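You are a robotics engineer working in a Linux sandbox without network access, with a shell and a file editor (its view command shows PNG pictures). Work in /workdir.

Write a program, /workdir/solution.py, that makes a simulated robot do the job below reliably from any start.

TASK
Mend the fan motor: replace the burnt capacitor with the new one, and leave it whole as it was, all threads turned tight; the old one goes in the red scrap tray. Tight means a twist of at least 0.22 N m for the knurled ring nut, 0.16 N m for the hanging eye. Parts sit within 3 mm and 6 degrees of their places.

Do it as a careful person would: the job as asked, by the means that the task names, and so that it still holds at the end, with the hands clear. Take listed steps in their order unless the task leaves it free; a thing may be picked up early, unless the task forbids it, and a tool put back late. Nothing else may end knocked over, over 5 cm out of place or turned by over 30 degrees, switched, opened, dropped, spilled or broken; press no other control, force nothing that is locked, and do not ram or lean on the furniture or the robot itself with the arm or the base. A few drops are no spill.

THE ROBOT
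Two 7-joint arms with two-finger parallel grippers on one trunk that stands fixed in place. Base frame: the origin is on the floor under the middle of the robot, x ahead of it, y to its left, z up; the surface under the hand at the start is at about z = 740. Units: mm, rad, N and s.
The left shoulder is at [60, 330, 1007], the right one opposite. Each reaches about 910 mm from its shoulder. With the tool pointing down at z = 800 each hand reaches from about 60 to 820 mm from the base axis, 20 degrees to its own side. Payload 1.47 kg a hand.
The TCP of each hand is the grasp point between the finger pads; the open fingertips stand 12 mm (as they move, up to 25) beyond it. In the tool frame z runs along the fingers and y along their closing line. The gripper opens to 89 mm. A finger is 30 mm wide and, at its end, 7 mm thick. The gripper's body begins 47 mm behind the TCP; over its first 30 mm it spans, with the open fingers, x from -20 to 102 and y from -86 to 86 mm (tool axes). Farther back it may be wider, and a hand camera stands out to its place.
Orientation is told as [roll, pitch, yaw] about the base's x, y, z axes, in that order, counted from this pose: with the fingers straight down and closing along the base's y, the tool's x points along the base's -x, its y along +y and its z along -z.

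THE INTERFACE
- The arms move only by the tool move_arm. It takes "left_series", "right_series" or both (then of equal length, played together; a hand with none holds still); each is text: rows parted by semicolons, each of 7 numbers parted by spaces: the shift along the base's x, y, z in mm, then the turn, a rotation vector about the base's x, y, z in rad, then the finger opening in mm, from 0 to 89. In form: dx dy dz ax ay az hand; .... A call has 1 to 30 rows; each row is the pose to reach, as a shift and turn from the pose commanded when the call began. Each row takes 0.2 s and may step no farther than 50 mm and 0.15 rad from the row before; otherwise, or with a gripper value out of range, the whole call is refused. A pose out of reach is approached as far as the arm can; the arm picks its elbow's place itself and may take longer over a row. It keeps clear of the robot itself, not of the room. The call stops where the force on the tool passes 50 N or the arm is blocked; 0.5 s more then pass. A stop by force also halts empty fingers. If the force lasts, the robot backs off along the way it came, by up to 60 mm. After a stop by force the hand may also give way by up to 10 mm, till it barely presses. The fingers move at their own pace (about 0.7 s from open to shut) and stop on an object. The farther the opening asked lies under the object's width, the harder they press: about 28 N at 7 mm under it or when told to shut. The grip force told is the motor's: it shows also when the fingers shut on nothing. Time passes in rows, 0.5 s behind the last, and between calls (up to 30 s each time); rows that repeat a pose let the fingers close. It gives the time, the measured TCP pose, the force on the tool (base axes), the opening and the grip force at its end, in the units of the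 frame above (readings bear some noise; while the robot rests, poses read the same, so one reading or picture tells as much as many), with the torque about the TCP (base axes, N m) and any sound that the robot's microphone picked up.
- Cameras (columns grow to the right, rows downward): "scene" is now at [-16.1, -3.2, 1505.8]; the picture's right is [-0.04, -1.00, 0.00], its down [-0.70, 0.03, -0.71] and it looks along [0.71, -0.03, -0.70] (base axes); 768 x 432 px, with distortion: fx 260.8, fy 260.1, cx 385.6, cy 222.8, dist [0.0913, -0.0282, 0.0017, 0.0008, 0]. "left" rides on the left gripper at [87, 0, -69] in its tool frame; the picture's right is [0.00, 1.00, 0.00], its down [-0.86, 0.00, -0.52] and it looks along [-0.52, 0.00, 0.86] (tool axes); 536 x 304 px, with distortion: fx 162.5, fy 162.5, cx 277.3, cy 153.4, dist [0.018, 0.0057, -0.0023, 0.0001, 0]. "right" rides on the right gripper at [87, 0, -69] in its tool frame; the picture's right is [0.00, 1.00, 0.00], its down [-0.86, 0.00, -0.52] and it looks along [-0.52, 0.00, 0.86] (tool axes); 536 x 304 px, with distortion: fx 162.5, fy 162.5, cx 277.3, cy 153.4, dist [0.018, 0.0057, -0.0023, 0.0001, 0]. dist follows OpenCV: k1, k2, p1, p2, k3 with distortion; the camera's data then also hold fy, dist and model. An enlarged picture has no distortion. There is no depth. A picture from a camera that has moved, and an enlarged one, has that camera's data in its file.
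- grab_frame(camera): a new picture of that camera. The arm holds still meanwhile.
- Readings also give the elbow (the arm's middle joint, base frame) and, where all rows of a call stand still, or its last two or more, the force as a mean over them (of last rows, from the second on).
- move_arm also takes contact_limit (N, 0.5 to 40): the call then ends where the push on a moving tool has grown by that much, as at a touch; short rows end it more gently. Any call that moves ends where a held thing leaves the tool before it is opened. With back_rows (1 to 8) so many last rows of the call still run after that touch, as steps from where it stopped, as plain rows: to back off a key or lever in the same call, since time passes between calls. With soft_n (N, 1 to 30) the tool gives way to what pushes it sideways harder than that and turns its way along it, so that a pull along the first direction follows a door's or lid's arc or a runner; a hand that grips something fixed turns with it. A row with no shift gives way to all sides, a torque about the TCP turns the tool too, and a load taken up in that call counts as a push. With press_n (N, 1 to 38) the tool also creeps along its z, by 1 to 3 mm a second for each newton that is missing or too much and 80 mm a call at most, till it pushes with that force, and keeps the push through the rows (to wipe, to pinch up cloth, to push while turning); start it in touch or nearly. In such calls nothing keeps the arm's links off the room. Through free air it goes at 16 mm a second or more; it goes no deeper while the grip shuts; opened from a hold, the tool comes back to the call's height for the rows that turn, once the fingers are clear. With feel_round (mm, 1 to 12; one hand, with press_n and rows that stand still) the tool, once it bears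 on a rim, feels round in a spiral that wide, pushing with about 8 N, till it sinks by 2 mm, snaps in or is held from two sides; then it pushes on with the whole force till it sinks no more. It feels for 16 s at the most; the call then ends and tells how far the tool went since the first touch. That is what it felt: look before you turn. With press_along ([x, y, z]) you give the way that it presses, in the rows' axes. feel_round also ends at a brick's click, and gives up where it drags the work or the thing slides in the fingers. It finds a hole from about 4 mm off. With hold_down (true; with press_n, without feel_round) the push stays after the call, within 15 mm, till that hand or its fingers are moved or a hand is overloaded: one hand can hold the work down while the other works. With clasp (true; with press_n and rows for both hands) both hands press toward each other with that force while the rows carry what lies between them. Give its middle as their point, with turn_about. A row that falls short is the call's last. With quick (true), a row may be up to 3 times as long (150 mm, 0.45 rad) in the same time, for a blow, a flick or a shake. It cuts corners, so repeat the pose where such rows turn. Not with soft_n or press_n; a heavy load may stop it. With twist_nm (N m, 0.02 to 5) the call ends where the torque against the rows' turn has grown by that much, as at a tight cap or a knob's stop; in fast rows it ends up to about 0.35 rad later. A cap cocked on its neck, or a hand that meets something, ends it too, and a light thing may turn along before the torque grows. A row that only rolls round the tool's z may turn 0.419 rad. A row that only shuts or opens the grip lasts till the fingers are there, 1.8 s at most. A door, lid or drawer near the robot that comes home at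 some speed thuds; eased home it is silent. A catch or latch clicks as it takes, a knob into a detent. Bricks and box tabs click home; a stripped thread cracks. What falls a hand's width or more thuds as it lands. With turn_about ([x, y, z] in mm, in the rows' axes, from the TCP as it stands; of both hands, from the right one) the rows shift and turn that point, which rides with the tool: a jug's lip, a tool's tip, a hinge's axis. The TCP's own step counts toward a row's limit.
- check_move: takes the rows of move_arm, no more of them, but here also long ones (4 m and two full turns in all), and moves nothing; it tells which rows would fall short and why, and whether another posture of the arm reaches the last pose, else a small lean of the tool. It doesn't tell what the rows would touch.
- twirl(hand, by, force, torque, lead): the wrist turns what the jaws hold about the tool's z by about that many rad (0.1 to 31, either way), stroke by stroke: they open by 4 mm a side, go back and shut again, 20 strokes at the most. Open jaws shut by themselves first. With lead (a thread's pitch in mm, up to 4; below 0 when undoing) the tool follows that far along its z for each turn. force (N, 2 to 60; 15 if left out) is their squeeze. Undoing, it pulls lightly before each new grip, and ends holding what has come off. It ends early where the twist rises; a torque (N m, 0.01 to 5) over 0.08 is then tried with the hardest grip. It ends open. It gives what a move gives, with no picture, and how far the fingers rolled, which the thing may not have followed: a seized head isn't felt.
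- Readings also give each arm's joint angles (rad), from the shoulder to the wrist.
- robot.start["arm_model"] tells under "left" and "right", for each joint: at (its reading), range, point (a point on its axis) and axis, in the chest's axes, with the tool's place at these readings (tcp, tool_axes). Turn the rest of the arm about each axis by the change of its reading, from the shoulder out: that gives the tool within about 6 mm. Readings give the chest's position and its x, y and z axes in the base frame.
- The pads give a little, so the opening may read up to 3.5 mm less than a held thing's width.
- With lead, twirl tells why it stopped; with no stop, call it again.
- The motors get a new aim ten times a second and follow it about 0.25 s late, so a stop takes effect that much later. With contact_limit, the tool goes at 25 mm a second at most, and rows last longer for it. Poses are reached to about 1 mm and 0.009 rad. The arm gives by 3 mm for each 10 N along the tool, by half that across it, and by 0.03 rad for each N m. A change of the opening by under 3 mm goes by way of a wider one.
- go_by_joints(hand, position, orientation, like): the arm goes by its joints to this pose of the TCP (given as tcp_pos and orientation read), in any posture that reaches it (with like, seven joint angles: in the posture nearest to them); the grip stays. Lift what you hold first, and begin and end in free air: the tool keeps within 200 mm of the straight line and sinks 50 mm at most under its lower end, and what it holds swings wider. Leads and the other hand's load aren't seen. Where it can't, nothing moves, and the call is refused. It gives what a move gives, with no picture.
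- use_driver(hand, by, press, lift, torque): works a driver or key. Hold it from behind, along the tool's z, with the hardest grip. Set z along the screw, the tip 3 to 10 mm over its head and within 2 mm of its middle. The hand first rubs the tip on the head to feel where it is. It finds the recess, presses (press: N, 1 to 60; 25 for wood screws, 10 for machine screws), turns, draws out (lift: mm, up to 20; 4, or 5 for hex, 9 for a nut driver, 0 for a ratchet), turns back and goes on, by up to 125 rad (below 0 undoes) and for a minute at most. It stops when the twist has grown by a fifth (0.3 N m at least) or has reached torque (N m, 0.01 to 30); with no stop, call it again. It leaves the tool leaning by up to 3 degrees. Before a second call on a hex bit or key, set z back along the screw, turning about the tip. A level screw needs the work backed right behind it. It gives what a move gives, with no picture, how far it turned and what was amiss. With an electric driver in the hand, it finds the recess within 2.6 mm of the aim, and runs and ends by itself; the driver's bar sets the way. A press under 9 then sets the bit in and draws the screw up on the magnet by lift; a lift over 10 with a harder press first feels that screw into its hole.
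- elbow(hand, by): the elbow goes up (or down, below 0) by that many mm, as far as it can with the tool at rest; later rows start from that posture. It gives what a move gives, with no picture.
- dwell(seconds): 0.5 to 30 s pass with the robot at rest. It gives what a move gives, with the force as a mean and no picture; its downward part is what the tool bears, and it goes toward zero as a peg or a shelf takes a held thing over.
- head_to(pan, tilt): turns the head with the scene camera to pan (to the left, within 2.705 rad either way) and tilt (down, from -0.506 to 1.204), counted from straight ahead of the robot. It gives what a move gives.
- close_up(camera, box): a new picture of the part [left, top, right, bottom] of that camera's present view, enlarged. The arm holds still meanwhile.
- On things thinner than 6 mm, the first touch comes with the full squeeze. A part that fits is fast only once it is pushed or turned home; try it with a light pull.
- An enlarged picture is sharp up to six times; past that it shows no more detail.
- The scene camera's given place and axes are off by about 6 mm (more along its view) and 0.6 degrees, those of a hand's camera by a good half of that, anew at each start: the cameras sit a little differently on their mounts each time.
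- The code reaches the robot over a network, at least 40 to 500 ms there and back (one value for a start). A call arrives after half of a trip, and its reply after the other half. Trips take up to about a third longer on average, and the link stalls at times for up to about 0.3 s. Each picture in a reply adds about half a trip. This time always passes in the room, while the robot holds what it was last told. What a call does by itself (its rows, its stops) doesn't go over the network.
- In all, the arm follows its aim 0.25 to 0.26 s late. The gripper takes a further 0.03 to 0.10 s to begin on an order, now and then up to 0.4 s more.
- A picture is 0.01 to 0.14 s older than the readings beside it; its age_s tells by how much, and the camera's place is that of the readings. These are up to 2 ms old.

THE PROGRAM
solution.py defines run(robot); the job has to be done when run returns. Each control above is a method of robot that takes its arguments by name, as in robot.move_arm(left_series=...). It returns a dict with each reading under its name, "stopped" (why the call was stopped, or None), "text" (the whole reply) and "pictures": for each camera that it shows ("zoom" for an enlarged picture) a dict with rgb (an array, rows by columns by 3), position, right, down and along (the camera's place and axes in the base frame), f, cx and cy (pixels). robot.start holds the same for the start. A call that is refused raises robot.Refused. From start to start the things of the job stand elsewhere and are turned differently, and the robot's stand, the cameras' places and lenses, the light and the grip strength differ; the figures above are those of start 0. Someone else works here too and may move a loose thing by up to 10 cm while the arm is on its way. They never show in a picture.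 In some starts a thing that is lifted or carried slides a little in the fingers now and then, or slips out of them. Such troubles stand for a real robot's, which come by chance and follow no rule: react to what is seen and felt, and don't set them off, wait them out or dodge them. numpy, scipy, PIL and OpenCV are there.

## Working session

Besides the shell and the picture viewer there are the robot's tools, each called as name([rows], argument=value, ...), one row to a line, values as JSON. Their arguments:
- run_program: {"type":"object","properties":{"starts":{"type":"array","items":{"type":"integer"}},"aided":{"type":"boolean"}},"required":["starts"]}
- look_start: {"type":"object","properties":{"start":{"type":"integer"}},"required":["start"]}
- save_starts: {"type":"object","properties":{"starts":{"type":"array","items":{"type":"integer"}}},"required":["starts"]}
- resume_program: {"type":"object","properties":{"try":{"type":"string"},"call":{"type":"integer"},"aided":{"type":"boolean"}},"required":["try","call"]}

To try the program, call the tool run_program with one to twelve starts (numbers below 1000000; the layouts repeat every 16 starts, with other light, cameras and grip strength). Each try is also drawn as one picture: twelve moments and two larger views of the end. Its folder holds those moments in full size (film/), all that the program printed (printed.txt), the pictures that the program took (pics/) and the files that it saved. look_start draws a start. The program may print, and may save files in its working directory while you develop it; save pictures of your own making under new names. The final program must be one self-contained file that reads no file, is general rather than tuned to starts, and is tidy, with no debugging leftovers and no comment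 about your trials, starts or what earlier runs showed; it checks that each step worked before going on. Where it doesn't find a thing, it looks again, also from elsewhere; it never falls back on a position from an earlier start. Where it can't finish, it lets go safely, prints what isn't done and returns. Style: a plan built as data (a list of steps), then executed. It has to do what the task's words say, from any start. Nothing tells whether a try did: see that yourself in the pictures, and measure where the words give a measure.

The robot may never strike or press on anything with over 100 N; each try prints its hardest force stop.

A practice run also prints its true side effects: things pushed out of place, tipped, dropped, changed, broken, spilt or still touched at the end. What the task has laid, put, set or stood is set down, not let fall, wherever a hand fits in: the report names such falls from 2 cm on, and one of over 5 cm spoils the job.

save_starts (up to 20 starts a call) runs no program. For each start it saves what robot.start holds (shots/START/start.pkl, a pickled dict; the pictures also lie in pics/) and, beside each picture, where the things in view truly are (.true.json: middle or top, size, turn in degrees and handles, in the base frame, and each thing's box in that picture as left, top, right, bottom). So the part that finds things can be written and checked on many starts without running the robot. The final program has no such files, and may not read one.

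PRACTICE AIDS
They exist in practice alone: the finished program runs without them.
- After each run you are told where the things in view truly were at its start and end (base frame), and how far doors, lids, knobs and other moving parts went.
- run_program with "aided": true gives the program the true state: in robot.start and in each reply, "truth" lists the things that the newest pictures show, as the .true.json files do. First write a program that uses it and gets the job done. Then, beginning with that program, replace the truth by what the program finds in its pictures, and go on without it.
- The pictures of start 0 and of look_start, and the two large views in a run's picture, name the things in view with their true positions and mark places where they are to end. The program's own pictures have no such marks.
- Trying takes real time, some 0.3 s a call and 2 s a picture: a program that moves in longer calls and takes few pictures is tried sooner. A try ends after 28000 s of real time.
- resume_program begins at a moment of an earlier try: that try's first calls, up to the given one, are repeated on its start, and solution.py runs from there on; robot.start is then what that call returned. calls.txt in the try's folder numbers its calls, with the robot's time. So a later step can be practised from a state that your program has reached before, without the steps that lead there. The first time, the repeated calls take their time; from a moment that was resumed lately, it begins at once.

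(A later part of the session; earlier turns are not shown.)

```bash
cd /workdir; cat src/30_sight.py src/40_bench.py src/50_mover.py
```

```text
# ---------------------------------------------------------------- seeing

def ramp(value, low, high):
    return np.clip((value - low) / (high - low), 0.0, 1.0)


def band(value, low, high, soft):
    return np.minimum(ramp(value, low - soft, low + soft), ramp(value, high + soft, high - soft))


def square(reach):
    return np.ones((2 * round(reach) + 1,) * 2)


# Each tint as a membership of 0..1, from log(R/G), log(B/G) and log(brightness), all relative to the table's grey.
TINTS = {
    "grey": lambda r, b, v: band(r, -0.14, 0.10, 0.02) * band(b, -0.12, 0.10, 0.02) * ramp(v, -1.0, -0.8),
    "cream": lambda r, b, v: band(r - b, 0.085, 0.45, 0.03) * ramp(v, -0.5, -0.3),
    "wood": lambda r, b, v: band(r, 0.22, 0.55, 0.04) * band(b, -0.7, -0.2, 0.04),
    "blue": lambda r, b, v: ramp(b - r, 0.2, 0.5),
    "red": lambda r, b, v: ramp(r, 0.5, 0.8) * ramp(b, -0.45, -0.25),
    "orange": lambda r, b, v: ramp(r + 0.25 * ramp(v, 0.1, 0.4), 0.42, 0.62) * band(-b / np.maximum(r, 0.01), 0.3, 1.9, 0.08),
    "brass": lambda r, b, v: band(r, -0.15, 0.42, 0.06) * ramp(b, -0.45, -0.8),
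    "burnt": lambda r, b, v: band(r, 0.06, 0.62 + 0.25 * ramp(v, -0.4, -0.8), 0.05) * ramp(r - b, 0.15, 0.3) * ramp(v, 0.6, -0.4) ** 0.5,
    "warm": lambda r, b, v: ramp(r - b, 0.0, 0.07),
    "steel": lambda r, b, v: band(r - b, -0.2, 0.45, 0.1),
    "white": lambda r, b, v: ramp(v, 0.35, 0.55),
    "black": lambda r, b, v: band(r - b, -0.25, 0.25, 0.05) * ramp(v, -0.6, -0.8),
}


def meet_level(camera, rays, z):
    """Where rays, in a camera's axes, come down to a height."""
    rays = rays @ camera.axes.T
    return camera.pos + rays * (z - camera.pos[2]) / np.minimum(rays[..., 2:], -1e-3)


class View:
    """A picture without distortion and the camera that took it."""

    def __init__(self, picture, pose, grey):
        self.rgb = picture["rgb"].astype(np.float32)
        self.f, self.centre = picture["f"], np.array([picture["cx"], picture["cy"]])
        self.pose, self.pos, self.grey = pose, pose.pos, grey

    def shrunk(self, factor):
        rgb = cv2.resize(self.rgb, None, fx=factor, fy=factor, interpolation=cv2.INTER_AREA)
        cx, cy = (self.centre + 0.5) * factor - 0.5
        return View(dict(rgb=rgb, f=self.f * factor, cx=cx, cy=cy), self.pose, self.grey)

    def project(self, points):
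        local = (np.asarray(points, float) - self.pos) @ self.pose.axes
        return local[..., :2] / np.maximum(local[..., 2:], 1.0) * self.f + self.centre

    def rays(self, pixels):
        flat = (np.asarray(pixels, float) - self.centre) / self.f
        return np.concatenate([flat, np.ones_like(flat[..., :1])], -1)

    def on_level(self, pixels, z):
        return meet_level(self.pose, self.rays(pixels), z)

    @cached_property
    def smooth(self):
        return cv2.GaussianBlur(self.rgb, (0, 0), 0.9)

    @cached_property
    def slopes(self):
        """The steepness of the colours, and its direction as the cosine and sine of the doubled angle."""
        logs = np.log(self.smooth + 25)
        dx, dy = cv2.Sobel(logs, -1, 1, 0) / 8, cv2.Sobel(logs, -1, 0, 1) / 8
        power = (dx * dx + dy * dy).mean(2) + 1e-12
        return np.sqrt(power), (dx * dx - dy * dy).mean(2) / power, 2 * (dx * dy).mean(2) / power

    def tint(self, name, scale=1.0):
        """How much each pixel has a tint. Steel is told from the table by its sheen, which needs the pixels per mm."""
        red, green, blue = np.moveaxis(np.log((self.smooth + 4) / (self.grey + 4)), -1, 0)
        share = TINTS[name](red - green, blue - green, np.maximum(red, np.maximum(green, blue)))
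        if name == "steel":
            sheen = cv2.morphologyEx(green, cv2.MORPH_GRADIENT, square(1.5 * scale))
            share = share * (0.3 + 0.5 * ramp(sheen, 0.08, 0.25))
        return share.astype(np.float32)

    def sample(self, image, points):
        """What the image shows at a grid of points."""
        pixels = self.project(points).astype(np.float32)
        return cv2.remap(image, pixels[..., 0], pixels[..., 1], cv2.INTER_LINEAR)


def pose_of(picture):
    return Pose(np.array(picture["position"]), np.column_stack([picture["right"], picture["down"], picture["along"]]))


class Camera:
    """Takes enlarged pictures of places in the room. A hand's camera has an error on its mount, which can be calibrated."""

    def __init__(self, robot, hand=None):
        self.robot, self.hand, self.name = robot, hand, hand.side if hand else "scene"
        self.whole = robot.start["pictures"][self.name]
        self.size = np.array(self.whole["rgb"].shape[1::-1])
        self.reading = pose_of(self.whole)
        self.mount = hand.pose.inverse() @ self.reading if hand else None
        self.error = upright([0, 0, 0])
        self.grey = np.full(3, 128.0, np.float32)

    def look(self, points=None):
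        """A picture that takes in the points, or all that the camera sees."""
        low, high = np.zeros(2), self.size
        if points is not None:
            pixels = View(self.whole, self.hand.pose @ self.mount if self.hand else self.reading, self.grey).project(points)
            low, high = pixels.min(0), pixels.max(0)
        span = self.size * np.clip(((high - low) / self.size).max(), 1 / 6, 1)
        corner = np.clip((low + high - span) / 2, 0, self.size - span)
        box = [int(round(v)) for v in (*corner, *(corner + span))]
        picture = self.robot.close_up(camera=self.name, box=box)["pictures"]["zoom"]
        self.reading = pose_of(picture)
        if self.hand:
            self.reading = Pose(self.hand.pos + self.reading.axes @ (self.mount.pos @ self.mount.axes), self.reading.axes)
        return View(picture, self.reading @ self.error, self.grey)

    def learn_grey(self, points, view=None):
        """Takes the table's colour from where a picture, or else the first one, shows these points of it."""
        view = view or View(self.whole, pose_of(self.whole), self.grey)
        pixels = np.round(view.project(points)).astype(int)
        pixels = pixels[((pixels >= 0) & (pixels < view.rgb.shape[1::-1])).all(1)]
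        colours = view.rgb[pixels[:, 1], pixels[:, 0]]
        colours = colours[(np.ptp(colours, axis=1) < 0.25 * colours.max(1)) & (colours.max(1) > 55)]
        if len(colours) > 30:
            self.grey = view.grey = np.median(colours, axis=0)


def find_vents(view, near, level):
    """The rays to the motor's vents that are in full sight and the middle of their circle, or None."""
    light = cv2.GaussianBlur(view.rgb.mean(2), (0, 0), 0.5)
    dark = 1 - light / (1 + cv2.morphologyEx(cv2.GaussianBlur(light, (0, 0), 1), cv2.MORPH_CLOSE, square(8)))
    darkest = cv2.dilate(dark, square(4))
    count, labels, stats, middles = cv2.connectedComponentsWithStats(np.uint8((dark > darkest / 2) & (darkest > 0.33)))
    lengths = np.zeros(count)
    for k in range(1, count):
        if 12 <= stats[k, cv2.CC_STAT_AREA] <= 400:
            spot = view.on_level(np.argwhere(labels == k)[:, ::-1], level)[:, :2]
            narrow, long = np.sqrt(12 * np.abs(np.linalg.eigvalsh(np.cov(spot.T))))
            lengths[k] = long if 4.8 < long < 8.2 and 1.8 < narrow < 3.8 else 0
    pixels, lengths = middles[lengths > 0], lengths[lengths > 0]
    middles = near[:2] + np.array(list(itertools.product(range(-60, 61), repeat=2)))
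    misses = np.abs(level_distance(view.on_level(pixels, level), middles[:, None]) - VENT_RADIUS)
    best = np.argmin(np.minimum(misses, 4).sum(1))
    vents = misses[best] < 3.5
    if vents.sum() < 7:
        return None
    return view.rays(pixels[vents & (lengths > 0.92 * np.median(lengths[vents]))]), middles[best]


def calibrate(camera, sightings, foot, doubt):
    """Fits the camera's error and the motor's pose to sightings (the camera's reading, the rays to vents).

    The doubt is that of the foot's height. The motor's yaw is told up to the vents' spacing.
    """
    def vents(x):
        error, jitters = Pose(x[3:6], turn(x[6:9])), x[9:].reshape(-1, 3)
        spots = np.vstack([meet_level(reading.shifted(jitter) @ error, rays, foot[2] + x[2] + HOUSING_HEIGHT)
                           for (reading, rays), jitter in zip(sightings, jitters)])
        spots = (spots - foot - x[:3]) @ [1, 1j, 0]
        return np.abs(spots), np.exp(1j * VENT_COUNT * np.angle(spots))

    def misses(x):
        radii, phases = vents(x)
        return np.r_[(radii - VENT_RADIUS) / 0.15, np.angle(phases / phases.sum()) / VENT_COUNT * VENT_RADIUS / 0.15, x / doubts]
    doubts = np.array([30, 30, doubt] + [4] * 3 + [0.006] * 3 + [0.35] * 3 * len(sightings))
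    fit = least_squares(misses, np.zeros(len(doubts)), loss="soft_l1", f_scale=2.0, x_scale=doubts)
    if np.median(np.abs(fit.fun)) > 2:
        raise Trouble("the views of the motor do not agree")
    camera.error = Pose(fit.x[3:6], turn(fit.x[6:9]))
    return upright(foot + fit.x[:3], np.angle(vents(fit.x)[1].sum()) / VENT_COUNT)


# ---------------------------------------------------------------- the bench

CELL = 4.0
GRID = np.stack(np.meshgrid(np.arange(100, 1200, CELL), np.arange(-760, 860, CELL), indexing="ij"), -1)


def cell_of(points):
    index = np.clip(np.round((points[..., :2] - GRID[0, 0]) / CELL), 0, np.array(GRID.shape[:2]) - 1).astype(int)
    return index[..., 0], index[..., 1]


def relief(pieces):
    """A chart of the tops of convex pieces."""
    chart = np.zeros(GRID.shape[:2], np.float32)
    for piece in sorted(pieces, key=lambda piece: piece[:, 2].max()):
        corners = np.int32((piece[:, 1::-1] - GRID[0, 0, ::-1]) / CELL * 16)
        cv2.fillConvexPoly(chart, cv2.convexHull(corners), float(piece[:, 2].max()), shift=4)
    return chart


def disc(radius):
    return cv2.getStructuringElement(cv2.MORPH_ELLIPSE, (2 * round(radius / CELL) + 1,) * 2)


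def widened(chart, margin):
    return cv2.dilate(np.float32(chart), disc(margin))


def patches(mask, narrowest):
    """The connected patches of a mask without its narrow parts: for each cell, the area of its patch."""
    _, labels, stats, _ = cv2.connectedComponentsWithStats(cv2.morphologyEx(np.uint8(mask), cv2.MORPH_OPEN, disc(narrowest / 2)))
    return (labels > 0) * stats[labels, cv2.CC_STAT_AREA] * CELL ** 2


def hull(mask):
    return relief([np.c_[GRID[mask], np.ones(mask.sum())]] if mask.any() else []) > 0


def overlap(terrain, points):
    """How far a cloud of points (or each of several) must rise to be clear of a terrain."""
    return (terrain[cell_of(points)] - points[..., 2]).max(-1)


class Bench:
    """What is known of the table: where it is free, and where the motor, the leaflet and the loose things are."""

    def __init__(self):
        self.level = 740.0
        self.free = self.top = np.zeros(GRID.shape[:2], bool)
        self.leaflet = np.zeros(GRID.shape[:2], np.float32)
        self.motor, self.eye_yaw = None, 0.0
        self.poses = {}  # of the parts that rest somewhere
        self.lost = {}   # the parts to be looked for, each with the point where to look first

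    def cells(self, height=0.0):
        return np.dstack([GRID, np.full(GRID.shape[:2], self.level + height)])

    def chart(self, view):
        """Finds the table top, the motor and the leaflet in a picture from the head."""
        areas = patches(view.sample(view.tint("grey") * (view.slopes[0] < 0.025), self.cells()) > 0.5, 12)
        self.free = areas >= max(areas.max(), 1)
        self.top = hull(self.free)
        radii = np.hypot(*np.mgrid[-32:33, -32:33]) * CELL
        housing, board = np.float32(radii < 80), np.float32((radii > 85) & (radii < 125))
        cream = cv2.filter2D(view.sample(view.tint("cream"), self.cells(HOUSING_HEIGHT)), -1, housing / housing.sum())
        wood = cv2.filter2D(view.sample(view.tint("wood"), self.cells(BOARD_HEIGHT)), -1, board / board.sum())
        likeness = cream * wood * self.top
        if likeness.max() < 0.08:
            raise Trouble("the motor is not in sight")
        self.place_motor(upright(self.cells()[likeness == likeness.max()][0]))
        outline = self.motor.carry(turned((150, 0), (120, 62), (80, 120), (35, 215)))
        behind_motor = relief([view.on_level(view.project(outline), self.level)]) > 0
        paper = widened(view.sample(view.tint("cream") + view.tint("white"), self.cells()) > 0.5, 4) > 0
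        behind_leaflet = hull(patches(paper & self.top & ~self.free & ~behind_motor, 16) > 60 ** 2)
        self.leaflet = np.minimum(LEAFLET_SLOPE * CELL * np.cumsum(behind_leaflet, axis=0), LEAFLET_HEIGHT)

    def place_motor(self, pose, parts=(EYE, NUT, CANOPY, CLIP, OLD)):
        self.motor, self.level = pose, pose.pos[2]
        self.poses.update({part: self.seat(part) for part in parts})

    def lose(self, part, pose=None):
        """Notes that a part is no longer where it was thought to be."""
        self.lost[part] = self.poses.pop(part, pose).carry(part.middle)

    def seat(self, part):
        return self.motor @ upright([part.seat[0], 0.0, part.seat[1]], self.eye_yaw if part is EYE else 0.0)

    def on_seat(self, part):
        """Whether a part stands in its place on the motor, be it home or loose."""
        local = self.seat(part).inverse() @ self.poses.get(part, upright([0, 0, 0]))
        return np.hypot(*local.pos[:2]) < 6 and -4 < local.pos[2] < 22 and local.axes[2, 2] > 0.96

    def in_tray(self, part):
        return part in self.poses and (np.abs((self.poses[TRAY].inverse() @ self.poses[part]).carry(part.middle)) < [45, 60, 30]).all()

    def terrain(self, margin, skip=()):
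        """A chart of the heights of all that stands on the table, widened by a margin."""
        pieces = [self.motor.carry(piece) for piece in BOARD + HOUSING + FITTINGS]
        pieces += [pose.carry(piece) for part, pose in self.poses.items() if part not in skip for piece in part.pieces]
        return widened(np.maximum(relief(pieces), self.level + self.leaflet), margin)

    def airspace(self):
        """The heights that a travelling hand stays above. A lost part may be anywhere, and lean on something."""
        unseen = max((part.height if part is TRAY else 2.6 * part.radius for part in self.lost), default=0.0)
        return np.maximum(self.terrain(14), self.level + unseen) + 20

    def spots(self, room):
        """Places on the table that are far enough from its edge and from all that stands on it."""
        free = self.free & (self.terrain(0) < self.level + 1)
        return self.cells()[::4, ::4][cv2.distanceTransform(np.uint8(free), cv2.DIST_L2, 5)[::4, ::4] * CELL > room]

    def supports(self, part, place):
        """The heights of what a part may rest on near a place."""
        if part is TRAY:
            return [self.level]
        near = level_distance(GRID, place) < part.radius + 15
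        heights, counts = np.unique(self.terrain(0, [part])[near], return_counts=True)
        heights = list(heights[(counts > 0.2 * counts.max(initial=0)) | (heights < self.level + 1)]) or [self.level]
        if level_distance(self.seat(part).pos, place) < 30:
            heights += [self.seat(part).pos[2], self.seat(part).pos[2] + 7]
        return heights

    def sightings(self, view, part):
        """Places where a picture shows a part's colour: first on the open table, then on the motor and in the tray."""
        view = view.shrunk(min(1.0, 0.6 * (view.pos[2] - self.level) / view.f))
        ground = view.on_level(np.dstack(np.mgrid[:view.rgb.shape[0], :view.rgb.shape[1]][::-1]), self.level)
        terrain, points = self.terrain(12), ground.copy()
        for z in np.arange(self.level + 4, min(view.pos[2] - 20, terrain.max()), 8):
            higher = view.pos + (ground - view.pos) * (view.pos[2] - z) / (view.pos[2] - self.level)
            hit = terrain[cell_of(higher)] >= z
            points[hit] = higher[hit]
        cells = cell_of(points)
        covered = terrain > self.terrain(12, [other for other in self.poses if other is not TRAY])
        known = (covered | (widened(self.leaflet, 12) > 0) | ~self.top)[cells] | (level_distance(GRID[cells], points) > CELL)
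        distances = np.linalg.norm(points - view.pos, axis=-1)
        share = ramp(view.tint(part.tint, view.f / np.median(distances)), 0.4, 0.7) * ~known
        areas = share * (distances / view.f) ** 2 * (((points - view.pos) @ view.pose.axes[:, 2]) / distances) ** 3
        places = []
        for zone in (points[..., 2] < self.level + 1, points[..., 2] >= self.level + 1):
            chart = np.zeros(GRID.shape[:2], np.float32)
            np.add.at(chart, cells, areas * zone)
            for _ in range(3):
                mass = cv2.filter2D(chart, -1, np.float32(disc(1.2 * part.radius)))
                if mass.max() < 0.2 * part.size ** 2:
                    break
                peak = GRID[mass == mass.max()][0]
                near = zone & (level_distance(GRID[cells], peak) < 1.2 * part.radius + 2 * CELL)
                place = np.average(points[near], axis=0, weights=areas[near])
                places.append(view.on_level(view.project(place), place[2] + part.height / 2))
                chart[level_distance(GRID, peak) < 2 * part.radius] = 0
        return places


# ---------------------------------------------------------------- getting about

def upper_corners(values):
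    """The indices of the corners of the upper hull of evenly spaced values."""
    corners = []
    for k, value in enumerate(values):
        while len(corners) > 1:
            a, b = corners[-2:]
            if values[b] > values[a] + (value - values[a]) * (b - a) / (k - a) + 4:
                break
            corners.pop()
        corners.append(k)
    return corners


class Mover:
    """Takes the hands about over the bench, one at a time."""

    def __init__(self, robot):
        self.robot = robot
        self.hands = self.left, self.right = Hand(robot, "left"), Hand(robot, "right")
        self.bench = Bench()
        self.working = None

    def rest(self):
        """Takes the working hand up and aside."""
        if self.working:
            self.travel(self.working, self.working.rest_pose())
            self.working.retire()
            self.working = None

    def travel(self, hand, goal):
        """Takes a hand to a pose, over whatever stands in the way. Close to things it comes down gently."""
        if self.working is not hand:
            self.rest()
            self.working = hand
        hand.unwind()
        swing, outline = hand.swing_to(goal), hand.outline()
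        way, _ = hand.way_to(goal, swing)
        shares = np.linspace(0, 1, 41)
        lifts = np.maximum(overlap(self.bench.airspace(), np.array([way(t).carry(outline) for t in shares])), 0)
        corners = upper_corners(lifts)
        for before, k in zip([0] + corners, corners):
            if k or lifts[0] > 3:
                hand.go(hand.drawn_in(way(shares[k]).shifted(lifts[k] * UP)), swing * (shares[k] - shares[before]))
                if hand.stopped:
                    hand.stay(4)
                    raise Trouble(f"the {hand.side} hand was stopped on its way")
        if lifts[-1] > 1:
            hand.go(goal, step=5, contact_limit=8)
        hand.expect(goal)

    def come_down(self, hand, tool, part):
        """Brings the open fingers down round a part."""
        top = self.bench.poses[part].carry(part.points)[:, 2].max()
        above = tool.shifted((top + 20 - tool.carry(hand_points(hand.grip))[:, 2].min()) * UP)
        self.travel(hand, above)
        hand.settle(above, within=1.5)
        if not hand.go(tool, step=5, contact_limit=8) and hand.pos[2] > tool.pos[2] + 2:
            self.bench.lose(part)
            hand.go(above, step=10)
            raise Trouble(f"the fingers met something at the {part.name}")
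        hand.settle(tool)

    def touch_top(self, part, reach, force):
        """Feels for a part on its seat with the fingertips and presses on it; tells how far it stands over the seat."""
        hand = self.left
        opening = 0.0 if part is EYE else 8.0 if part.seat[0] else 22.0
        top = self.bench.seat(part).pos + (part.height + fingertip(opening)) * UP
        if level_distance(hand.pos, top) < 5 and hand.pose.axes[2, 2] < -0.999:
            above = tool_pose(top + reach * UP, hand.pose.yaw)
            hand.go(above, step=15)
        else:
            above = tool_pose(top + reach * UP, self.bench.motor.yaw)
            self.travel(hand, above)
        hand.set_grip(opening)
        hand.settle(above, within=1.0)
        excess = -math.inf
        if hand.lower(reach + 9):
            hand.stay(6, press_n=force)
            excess = hand.pos[2] - top[2]
        hand.shift(20 * UP, step=10)
        return excess
```

```bash
cd /workdir; cat src/55_finder.py src/60_handler.py
```

```text
# ---------------------------------------------------------------- finding things

class Finder(Mover):
    """Keeps the bench up to date from the cameras and by touch."""

    def __init__(self, robot):
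        super().__init__(robot)
        self.head = Camera(robot)
        self.cameras = {hand: Camera(robot, hand) for hand in self.hands}

    def overview(self):
        self.rest()
        return self.head.look(block((260, 1050), (-480, 620), (self.bench.level,)))

    def survey(self):
        """Takes the arms out of the head's view and charts the table."""
        bench = self.bench
        for hand in self.hands:
            hand.retire()
        self.robot.head_to(pan=0.0, tilt=0.8)
        self.head.look()
        view = self.overview()
        self.head.learn_grey(bench.cells()[40:175:4, 90:290:4].reshape(-1, 3), view)
        bench.chart(view)
        for camera in self.cameras.values():
            camera.learn_grey(bench.spots(20))
        for part in (NEW, TRAY):
            bench.lost[part] = next(iter(bench.sightings(view, part)), bench.motor.pos)

    def measure_motor(self):
        """Looks at the motor's vents from all sides and touches its top; this also calibrates the left camera."""
        hand, camera, bench = self.left, self.cameras[self.left], self.bench
        hand.grip = 89.0
        sightings = []
        for roll, lean in ((2.4, 0.0), (1.6, 0.3), (0.8, 0.0), (0.0, 0.4), (-0.8, 0.0), (-1.6, -0.3), (-2.4, 0.0)):
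            foot = bench.motor.pos
            inward = unit((hand.shoulder - foot) * [1, 1, 0])
            tool = tool_pose(foot + 240 * UP + 45 * inward, hand.bearing(foot) + math.pi + roll, lean)
            self.travel(hand, tool.shifted(-tool.axes[:, 2] * [120, 120, 0]))
            view = camera.look(turned((95 if sightings else 130, HOUSING_HEIGHT)) + foot)
            if vents := find_vents(view, foot, bench.level + HOUSING_HEIGHT):
                sightings.append((camera.reading, vents[0]))
                bench.place_motor(upright([*vents[1], bench.level]))
        if len(sightings) < 5:
            raise Trouble("the motor's vents are not in sight")
        bench.place_motor(calibrate(camera, sightings, bench.motor.pos, 10.0))
        excess = self.touch_top(EYE, 15, 4.0)
        if not abs(excess) < 8:
            raise Trouble("the top of the motor is not where it was seen")
        bench.place_motor(calibrate(camera, sightings, bench.motor.pos + excess * UP, 0.1))

    # ------------------------------------------------------------ looking closely

    def viewpoint(self, hand, target, distance, yaw, part=None):
        """A pose near a yaw from which a hand's camera sees a point from at least a distance, or None."""
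        mount, outline = self.cameras[hand].mount, hand.outline()
        airspace, terrain = self.bench.airspace(), self.bench.terrain(0, [part])
        choices = itertools.product((0, 30, 60, 100, 150), (0.0, 0.3, 0.55, -0.25), SWINGS)
        for farther, lean, swing in sorted(choices, key=lambda c: c[0] / 150 + abs(c[1]) + abs(c[2])):
            tool = tool_pose([0, 0, 0], yaw + swing, lean)
            tool = tool.shifted(target - (tool @ mount).carry((distance + farther) * UP))
            sight = np.linspace(target, (tool @ mount).pos, 40)[6:]
            if hand.reaches(tool) and overlap(airspace, tool.carry(outline)) < 0 and overlap(terrain, sight) < 0:
                return tool
        return None

    def look_at(self, part, place, hands, yaw=None):
        """Close pictures of a place, or None. The calibrated left camera takes two, a quarter turn apart."""
        distance = 140 + 1.2 * part.radius
        for hand in hands:
            if not hand.load:
                hand.grip = 89.0
            if tool := self.viewpoint(hand, place, distance, hand.pose.yaw if yaw is None else yaw, part):
                tools, views = [tool], []
                if hand is self.left:
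                    tools.insert(0, self.viewpoint(hand, place, distance, tool.yaw - math.copysign(1.6, hand.roll_for(tool)), part))
                for tool in tools:
                    self.travel(hand, tool)
                    views.append(self.cameras[hand].look(ball(place, part.radius + 28)))
                return Matcher(views[::-1], part, place)
        return None

    def inspect(self, part, place, hand=None, yaw=None):
        """Looks closely for a part near a place and notes how it rests; tells whether it is there."""
        known = self.bench.poses.get(part)
        for _ in range(3):
            matcher = self.look_at(part, place, [hand] if hand else self.hands, yaw)
            if not matcher:
                return False
            match = matcher.fit_resting([[*place[:2], height] for height in self.bench.supports(part, place)], known)
            if not matcher.convinces(match):
                return False
            before, place = place, match.pose.carry(part.middle)
            if level_distance(before, place) < 20:
                break
        self.bench.poses[part] = part.nearest_alike(match.pose, known)
        self.bench.lost.pop(part, None)
        return True

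    def confirm(self, part, hand, yaw=None):
        """Looks whether a part is still in its place, and for it if not."""
        if not self.inspect(part, self.bench.poses[part].carry(part.middle), hand, yaw):
            self.bench.lose(part)
            self.search(part)

    def see_eye(self):
        """Finds which way the eye's ring stands on the shaft."""
        pose = self.bench.poses[EYE]
        matcher = self.look_at(EYE, pose.carry(EYE.middle), [self.left], self.bench.motor.yaw + 0.7)
        match = matcher and matcher.fit([pose.spun(k * ROUND) for k in range(12)], 0, SPIN)
        if not match or match.outline < 0.3:
            raise Trouble("the hanging eye is not to be made out")
        self.bench.poses[EYE] = match.pose

    def note_eye(self):
        self.see_eye()
        self.bench.eye_yaw = self.bench.poses[EYE].yaw - self.bench.motor.yaw

    def see_canopy_aslant(self):
        """Finds to which side the canopy leans when it is caught on the shaft's tip."""
        motor = self.bench.motor
        matcher = self.look_at(CANOPY, motor.carry(CANOPY_ASLANT.carry(CANOPY.middle) * UP), [self.left])
        match = matcher and matcher.fit([motor.spun(k * ROUND / 2) @ CANOPY_ASLANT for k in range(48)], 0)
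        if not match or match.outline < 0.35:
            raise Trouble("the canopy is not to be made out")
        self.bench.poses[CANOPY] = match.pose

    def see_socket(self):
        """Finds on which side of the shaft the clip sits."""
        bench = self.bench
        matcher = self.look_at(CANOPY, bench.seat(CANOPY).carry(25 * UP), [self.left], bench.motor.yaw)
        if not matcher:
            raise Trouble("no hand can look at the socket")
        matcher = Matcher(matcher.views, CLIP, bench.seat(CLIP).pos)
        motors = [bench.motor.spun(k * 2 * math.pi / VENT_COUNT) for k in range(VENT_COUNT)]
        matches = [matcher.judge(motor @ bench.motor.inverse() @ bench.seat(CLIP)) for motor in motors]
        best = np.argmax([match.score for match in matches])
        if matches[best].fill < 0.4:
            raise Trouble("the clip is not to be made out")
        bench.place_motor(motors[best], (CLIP, OLD))

    # ------------------------------------------------------------ searching

    def look_round(self, place):
        """A wide picture of the table round a place, or None."""
        target = np.array([*place[:2], max(self.bench.terrain(10)[cell_of(place)], self.bench.level + 100)])
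        for hand in self.hands:
            if tool := self.viewpoint(hand, target, 190, hand.pose.yaw):
                self.travel(hand, tool)
                return self.cameras[hand].look()
        return None

    def outlooks(self, place):
        """Pictures of the table: round a place, from the head, and from all sides of the motor."""
        yield self.look_round(place)
        yield self.overview()
        for k in range(6):
            yield self.look_round(self.bench.motor.carry(rot_z(k * math.pi / 3) @ [-170, 0, 0]))

    def feel_on_shaft(self, part):
        """Feels whether a part is on the shaft, and notes how it rests there."""
        excess = self.touch_top(part, 225 - part.seat[1] - part.height, 4.0)
        if part is CANOPY and excess > 20:
            self.see_canopy_aslant()
        elif -3 < excess < 20:
            self.bench.poses[part] = self.bench.seat(part).shifted(excess * UP)
            if part is EYE:
                self.see_eye()
        return part in self.bench.poses

    def search(self, part):
        """Finds a lost part."""
        bench = self.bench
        if part not in bench.lost:
            return
        place = bench.lost[part]
        if part in (EYE, NUT, CANOPY) and level_distance(place, bench.motor.pos) < 40 + 1.5 * part.radius:
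            if self.feel_on_shaft(part):
                del bench.lost[part]
                return
        if self.inspect(part, np.array([*place[:2], min(bench.supports(part, place))]) + part.middle):
            return
        tried = []
        for view in filter(None, self.outlooks(place)):
            for sighting in bench.sightings(view, part):
                if all(level_distance(sighting, other) > 15 for other in tried):
                    tried.append(sighting)
                    if self.inspect(part, sighting):
                        return
        raise Trouble(f"the {part.name} is nowhere to be seen")


# ---------------------------------------------------------------- picking up and setting down

@dataclass(frozen=True, eq=False)
class Grasp:
    hand: Hand
    tool: Pose            # in the part's frame
    width: float
    opening: float
    tipping: float = 0.0  # the turn about the closing line before the part is set down
    run_in: float = 0.0   # the last of the way, on which the fingers go in lengthwise

    def fits(self, pose, terrain):
        tool, points = pose @ self.tool, hand_points(self.width, (self.width + self.opening) / 2, self.opening)
        return self.hand.reaches(tool) and overlap(terrain, tool.carry(points)) < -0.5


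def plain_grasps(hand, part, pose):
    """The grasps with which an upright part goes on to the motor, the deeper ones first."""
    yaws = sorted(np.arange(0, 2 * math.pi - 0.01, part.period), key=lambda yaw: abs(hand.roll_for(pose.spun(yaw))))
    opening = part.opening if hand.side == "left" else min(part.width + 36, 89)
    return [Grasp(hand, tool_pose((part.grip + less) * UP, yaw), part.width, opening)
            for less in ((0, 5) if part.seat[0] else (0,)) for yaw in yaws]


def level_pinches(part, pose):
    """The pinches of a resting part that have a fairly level closing line: the lower finger's aim, the yaw, the width."""
    for (height, line, width), side in itertools.product(part.pinches, (1, -1)):
        x, y, z = side * pose.axes @ line
        if abs(z) < 0.3:
            yield height * UP - abs(z) * width / 2 * pose.axes[2], math.atan2(-x, y), width


def pinch_grasp(hand, part, pose, pinch, lean, tipping=0.0, deepest=6, skew=0.0):
    """The grasp whose pads cover a pinch best, with the fingertips clear of the table before and after the tipping."""
    point, yaw, width = pinch
    axes = pose.axes.T @ tool_pose(point, yaw + skew, lean).axes
    aside, depth = (values.ravel() for values in np.mgrid[-12:13, -3:deepest + 1])
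    cover = np.minimum(depth, 15 - np.abs(aside)) - 0.01 * np.abs(aside)
    for up, corner in itertools.product((pose.axes[2], turn(-tipping * axes[:, 1]) @ pose.axes[2]), (-15, 15)):
        heights = (point + np.outer(corner - aside, axes[:, 0]) + np.outer(depth, axes[:, 2])) @ up
        cover[heights < (part.points @ up).min() + 1.3] = -math.inf
    best = np.argmax(cover)
    tool = Pose(point - axes @ [aside[best], 0, fingertip(width) - depth[best]], axes)
    return Grasp(hand, tool, width, min(width + (22 if hand.side == "left" else 36) + 30 * abs(skew), 89), tipping)


def tipping_grasps(hand, part, pose):
    """The grasps by which a toppled part can be turned upright, or else on to its side."""
    grasps = []
    for pinch in sorted(level_pinches(part, pose), key=lambda pinch: round(abs(pose.axes[:, 2] @ rot_z(pinch[1]) @ Y), 1)):
        x, y, z = pose.axes[:, 2] @ rot_z(pinch[1])
        angle = math.atan2(-x, z) % (2 * math.pi)
        if abs(y) < 0.3 and 0.1 < angle < 3.6:
            tipping = min(angle, 1.7) if angle < 2.7 else math.pi / 2
            grasps.append(pinch_grasp(hand, part, pose, pinch, -min(tipping, 0.6), tipping))
    return grasps


def any_grasps(hands, part, pose):
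    """The grasps by which a part can be taken to a better place. A flat part turns to suit fingers that close askew."""
    floor = (part.points @ pose.axes[2]).min()
    choices = itertools.product((0.0, 0.2, -0.2, 0.4, -0.4, 0.6, -0.6), (0.0, 0.3, -0.3, 0.55, -0.55), (6, 1), hands)
    for lean, skew, deepest, hand in sorted(choices, key=lambda choice: abs(choice[0]) + abs(choice[1])):
        for pinch in level_pinches(part, pose):
            if (pinch[2] < 20 or not skew) and (pinch[0] @ pose.axes[2] > floor + 4 or not lean):
                yield (grasp := pinch_grasp(hand, part, pose, pinch, lean, deepest=deepest, skew=skew))
                if hand.side == "left" and not skew:
                    yield replace(grasp, opening=grasp.width + 9)


def is_overturned(part, pose):
    return part is CANOPY and pose.axes[2, 2] < 0.3


def tilt_of(pose):
    """How far a part is tilted, and toward which of its own sides."""
    x, y, z = pose.axes[2]
    return math.atan2(math.hypot(x, y), z), math.atan2(-y, -x)


def collar_grasp(hand, pose):
    """The grasp from under its bell by which the canopy, lying on its side, is tipped till it sinks on to its rim."""
    tilt, yaw = tilt_of(pose)
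    tool = tool_pose(74 * UP, yaw, -1.5) @ upright((3 - fingertip(CANOPY.width)) * UP)
    return Grasp(hand, tool, CANOPY.width, 70, 0.65 - tilt, 45)


def rim_grasps(hands, pose):
    """The grasps by which the overturned canopy is laid on its side in a better place."""
    tilt, yaw = tilt_of(pose)
    for hand, swing, side in itertools.product(hands, SWINGS if tilt > 2.9 else [0.0], (-58, 58)):
        tool = tool_pose(13 * UP, yaw + swing, 0.4 - math.pi) @ upright([0, side, -fingertip(RIM)])
        yield Grasp(hand, tool, RIM, 36, CANOPY_ON_SIDE - tilt)


class Handler(Finder):
    """Picks parts up and sets them down."""

    def close_on(self, hand, part, width):
        opening = hand.grip
        hand.set_grip(0.0)
        if not width - 4.5 < hand.opening < width + 1.7:
            self.bench.lose(part)
            hand.set_grip(opening)
            raise Trouble(f"the fingers missed the {part.name}")
        hold = hand.pose.inverse() @ self.bench.poses.pop(part)
        hand.load, hand.load_width = part, width
        hand.hold = hold if width == RIM else hold.shifted(-hold.carry(part.middle) * Y)  # the fingers centre it
        hand.snapped = False

    def let_go(self, hand, pose, opening):
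        part, hand.load = hand.load, None
        self.bench.poses[part] = pose
        hand.set_grip(opening)

    def pick(self, part, grasp):
        hand, tool = grasp.hand, self.bench.poses[part] @ grasp.tool
        hand.grip = grasp.opening
        self.come_down(hand, tool @ upright(-grasp.run_in * UP), part)
        if grasp.run_in:
            hand.go(tool, step=3, contact_limit=8)
        self.close_on(hand, part, grasp.width)
        hand.shift(22 * UP, step=8)

    def set_down(self, hand, pose):
        """Lowers the held part till it rests, and lets it go."""
        part, tool = hand.load, pose @ hand.hold.inverse()
        self.travel(hand, tool.shifted(25 * UP))
        if not hand.lower(hand.pos[2] - tool.pos[2] + 12):
            raise Trouble(f"the {part.name} found nothing to rest on")
        error = hand.pos - tool.pos
        self.let_go(hand, pose.shifted(error * [1, 1, 0]), hand.load_width + 12)
        hand.shift(45 * UP, step=15)
        if abs(error[2]) > 5:
            self.confirm(part, hand)

    def useful_grasps(self, part, pose, taker):
        """The grasps that bring a part into the taker's hand as it is needed, or nearer to that."""
        if pose.stands:
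            return plain_grasps(taker, part, pose)
        if part is OLD:
            return [pinch_grasp(taker, part, pose, pinch, 0.0) for pinch in level_pinches(part, pose)]
        return [collar_grasp(taker, pose)] if is_overturned(part, pose) else tipping_grasps(taker, part, pose)

    def choose_grasp(self, part, taker, hands):
        """A grasp for one of the hands, or None; and whether it is the one that the taker needs."""
        pose = self.bench.poses[part]
        useful = self.useful_grasps(part, pose, taker) if taker in hands else []
        others = rim_grasps(hands, pose) if is_overturned(part, pose) else any_grasps(hands, part, pose)
        for grasps, margins in ((useful, (12, 4)), (others, (12, 4, 0))):
            for terrain, grasp in itertools.product((self.bench.terrain(margin, [part]) for margin in margins), grasps):
                if grasp.fits(pose, terrain):
                    return grasp, grasps is useful and not grasp.tipping
        return None, False

    def spot_for(self, hand, taker, tipping):
        """A pose on the table for the held part, from which the taker can go on."""
        part, terrain = hand.load, self.bench.terrain(15)
        axes = turn(tipping * hand.pose.axes[:, 1]) @ hand.pose.axes @ hand.hold.axes
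        if axes[2, 2] > 0.99:
            axes = rot_z(Pose(hand.pos, axes).yaw)
        placing = Grasp(hand, hand.hold.inverse(), hand.load_width, hand.load_width + 12)
        least_roll = 1.0 if tipping > 0.8 else 0.0
        for room, grasps in ((50, self.useful_grasps(part, Pose(hand.pos, axes), taker)), (20, [])):
            spots = [spot for spot in self.bench.spots(part.radius + room)
                     if all(280 < level_distance(spot, arm.shoulder) < 630 for arm in (hand, taker))]
            for spot, swing in itertools.product(sorted(spots, key=lambda spot: level_distance(spot, hand.pos)), SWINGS):
                pose = part.resting(rot_z(swing) @ axes, spot)
                if least_roll <= abs(hand.roll_for(pose @ placing.tool)) < 2.3 and placing.fits(pose.shifted(5 * UP), terrain):
                    if not grasps or any(abs(taker.roll_for(pose @ g.tool)) < 2.2 and g.fits(pose, terrain) for g in grasps):
                        return pose
        raise Trouble(f"there is no room for the {part.name}")

    def park(self, hand, taker, tipping=0.0):
        self.set_down(hand, self.spot_for(hand, taker, tipping))

    def drag(self, part):
        """Draws a part that the fingers cannot get round to a free place, with the fingertips pressed on it."""
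        bench, pose = self.bench, self.bench.poses[part]
        top = np.array([*pose.carry(part.pinches[0][0] * UP)[:2], pose.carry(part.points)[:, 2].max()])
        spots = [bench.poses[TRAY].pos] if bench.in_tray(part) else bench.spots(part.radius + 30)
        way = (min(spots, key=lambda spot: level_distance(spot, top)) - top) * [1, 1, 0]
        bench.lose(part)
        terrain, lengthwise = bench.terrain(4), math.atan2(-pose.axes[0, 2], pose.axes[1, 2])
        yaws = sorted(lengthwise + np.array(SWINGS), key=lambda yaw: abs(math.sin(yaw - lengthwise)))
        for ahead, lean, yaw, hand in itertools.product((0, 8), (0.0, 0.3, -0.3), yaws, self.hands):
            tool = tool_pose(top + ahead * unit(way), yaw, lean) @ upright(-fingertip(0) * UP)
            if all(Grasp(hand, tool, 0, 0).fits(upright(shift), terrain) for shift in (-5 * UP, way)):
                hand.grip = 0.0
                self.travel(hand, tool.shifted(20 * UP))
                hand.lower(20 + top[2] - bench.level)
                hand.stay(6, press_n=6, press_along=[0, 0, -1])
                hand.shift(way, step=4, press_n=6, press_along=[0, 0, -1], soft_n=12)
                bench.lost[part] += (hand.pos - tool.pos) * [1, 1, 0]
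                hand.shift(40 * UP, step=15)
                return
        raise Trouble(f"the fingers cannot get at the {part.name}")

    def fetch(self, part, taker):
        """Gets a part into the taker's hand; if need be it is first turned upright or taken to a better place."""
        bench, hands = self.bench, sorted(self.hands, key=lambda hand: hand is not taker)
        for _ in range(8):
            self.search(part)
            grasp, _ = self.choose_grasp(part, taker, hands)
            self.confirm(part, grasp and grasp.hand, grasp and (bench.poses[part] @ grasp.tool).yaw)
            grasp, needed = self.choose_grasp(part, taker, hands)
            if not grasp:
                self.drag(part)
            elif self.working in (self.left, grasp.hand):
                self.pick(part, grasp)
                if needed:
                    return
                self.park(grasp.hand, taker, grasp.tipping)
        raise Trouble(f"the fingers cannot get at the {part.name}")

    def free_hands(self):
        """Sets down what the hands hold; what is fast on the motor is let go there."""
        for hand in self.hands:
            if part := hand.load:
                if hand.comes_up():
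                    self.park(hand, hand)
                else:
                    self.let_go(hand, hand.pose @ hand.hold, hand.load_width + 16)
                    self.bench.lose(part)
```

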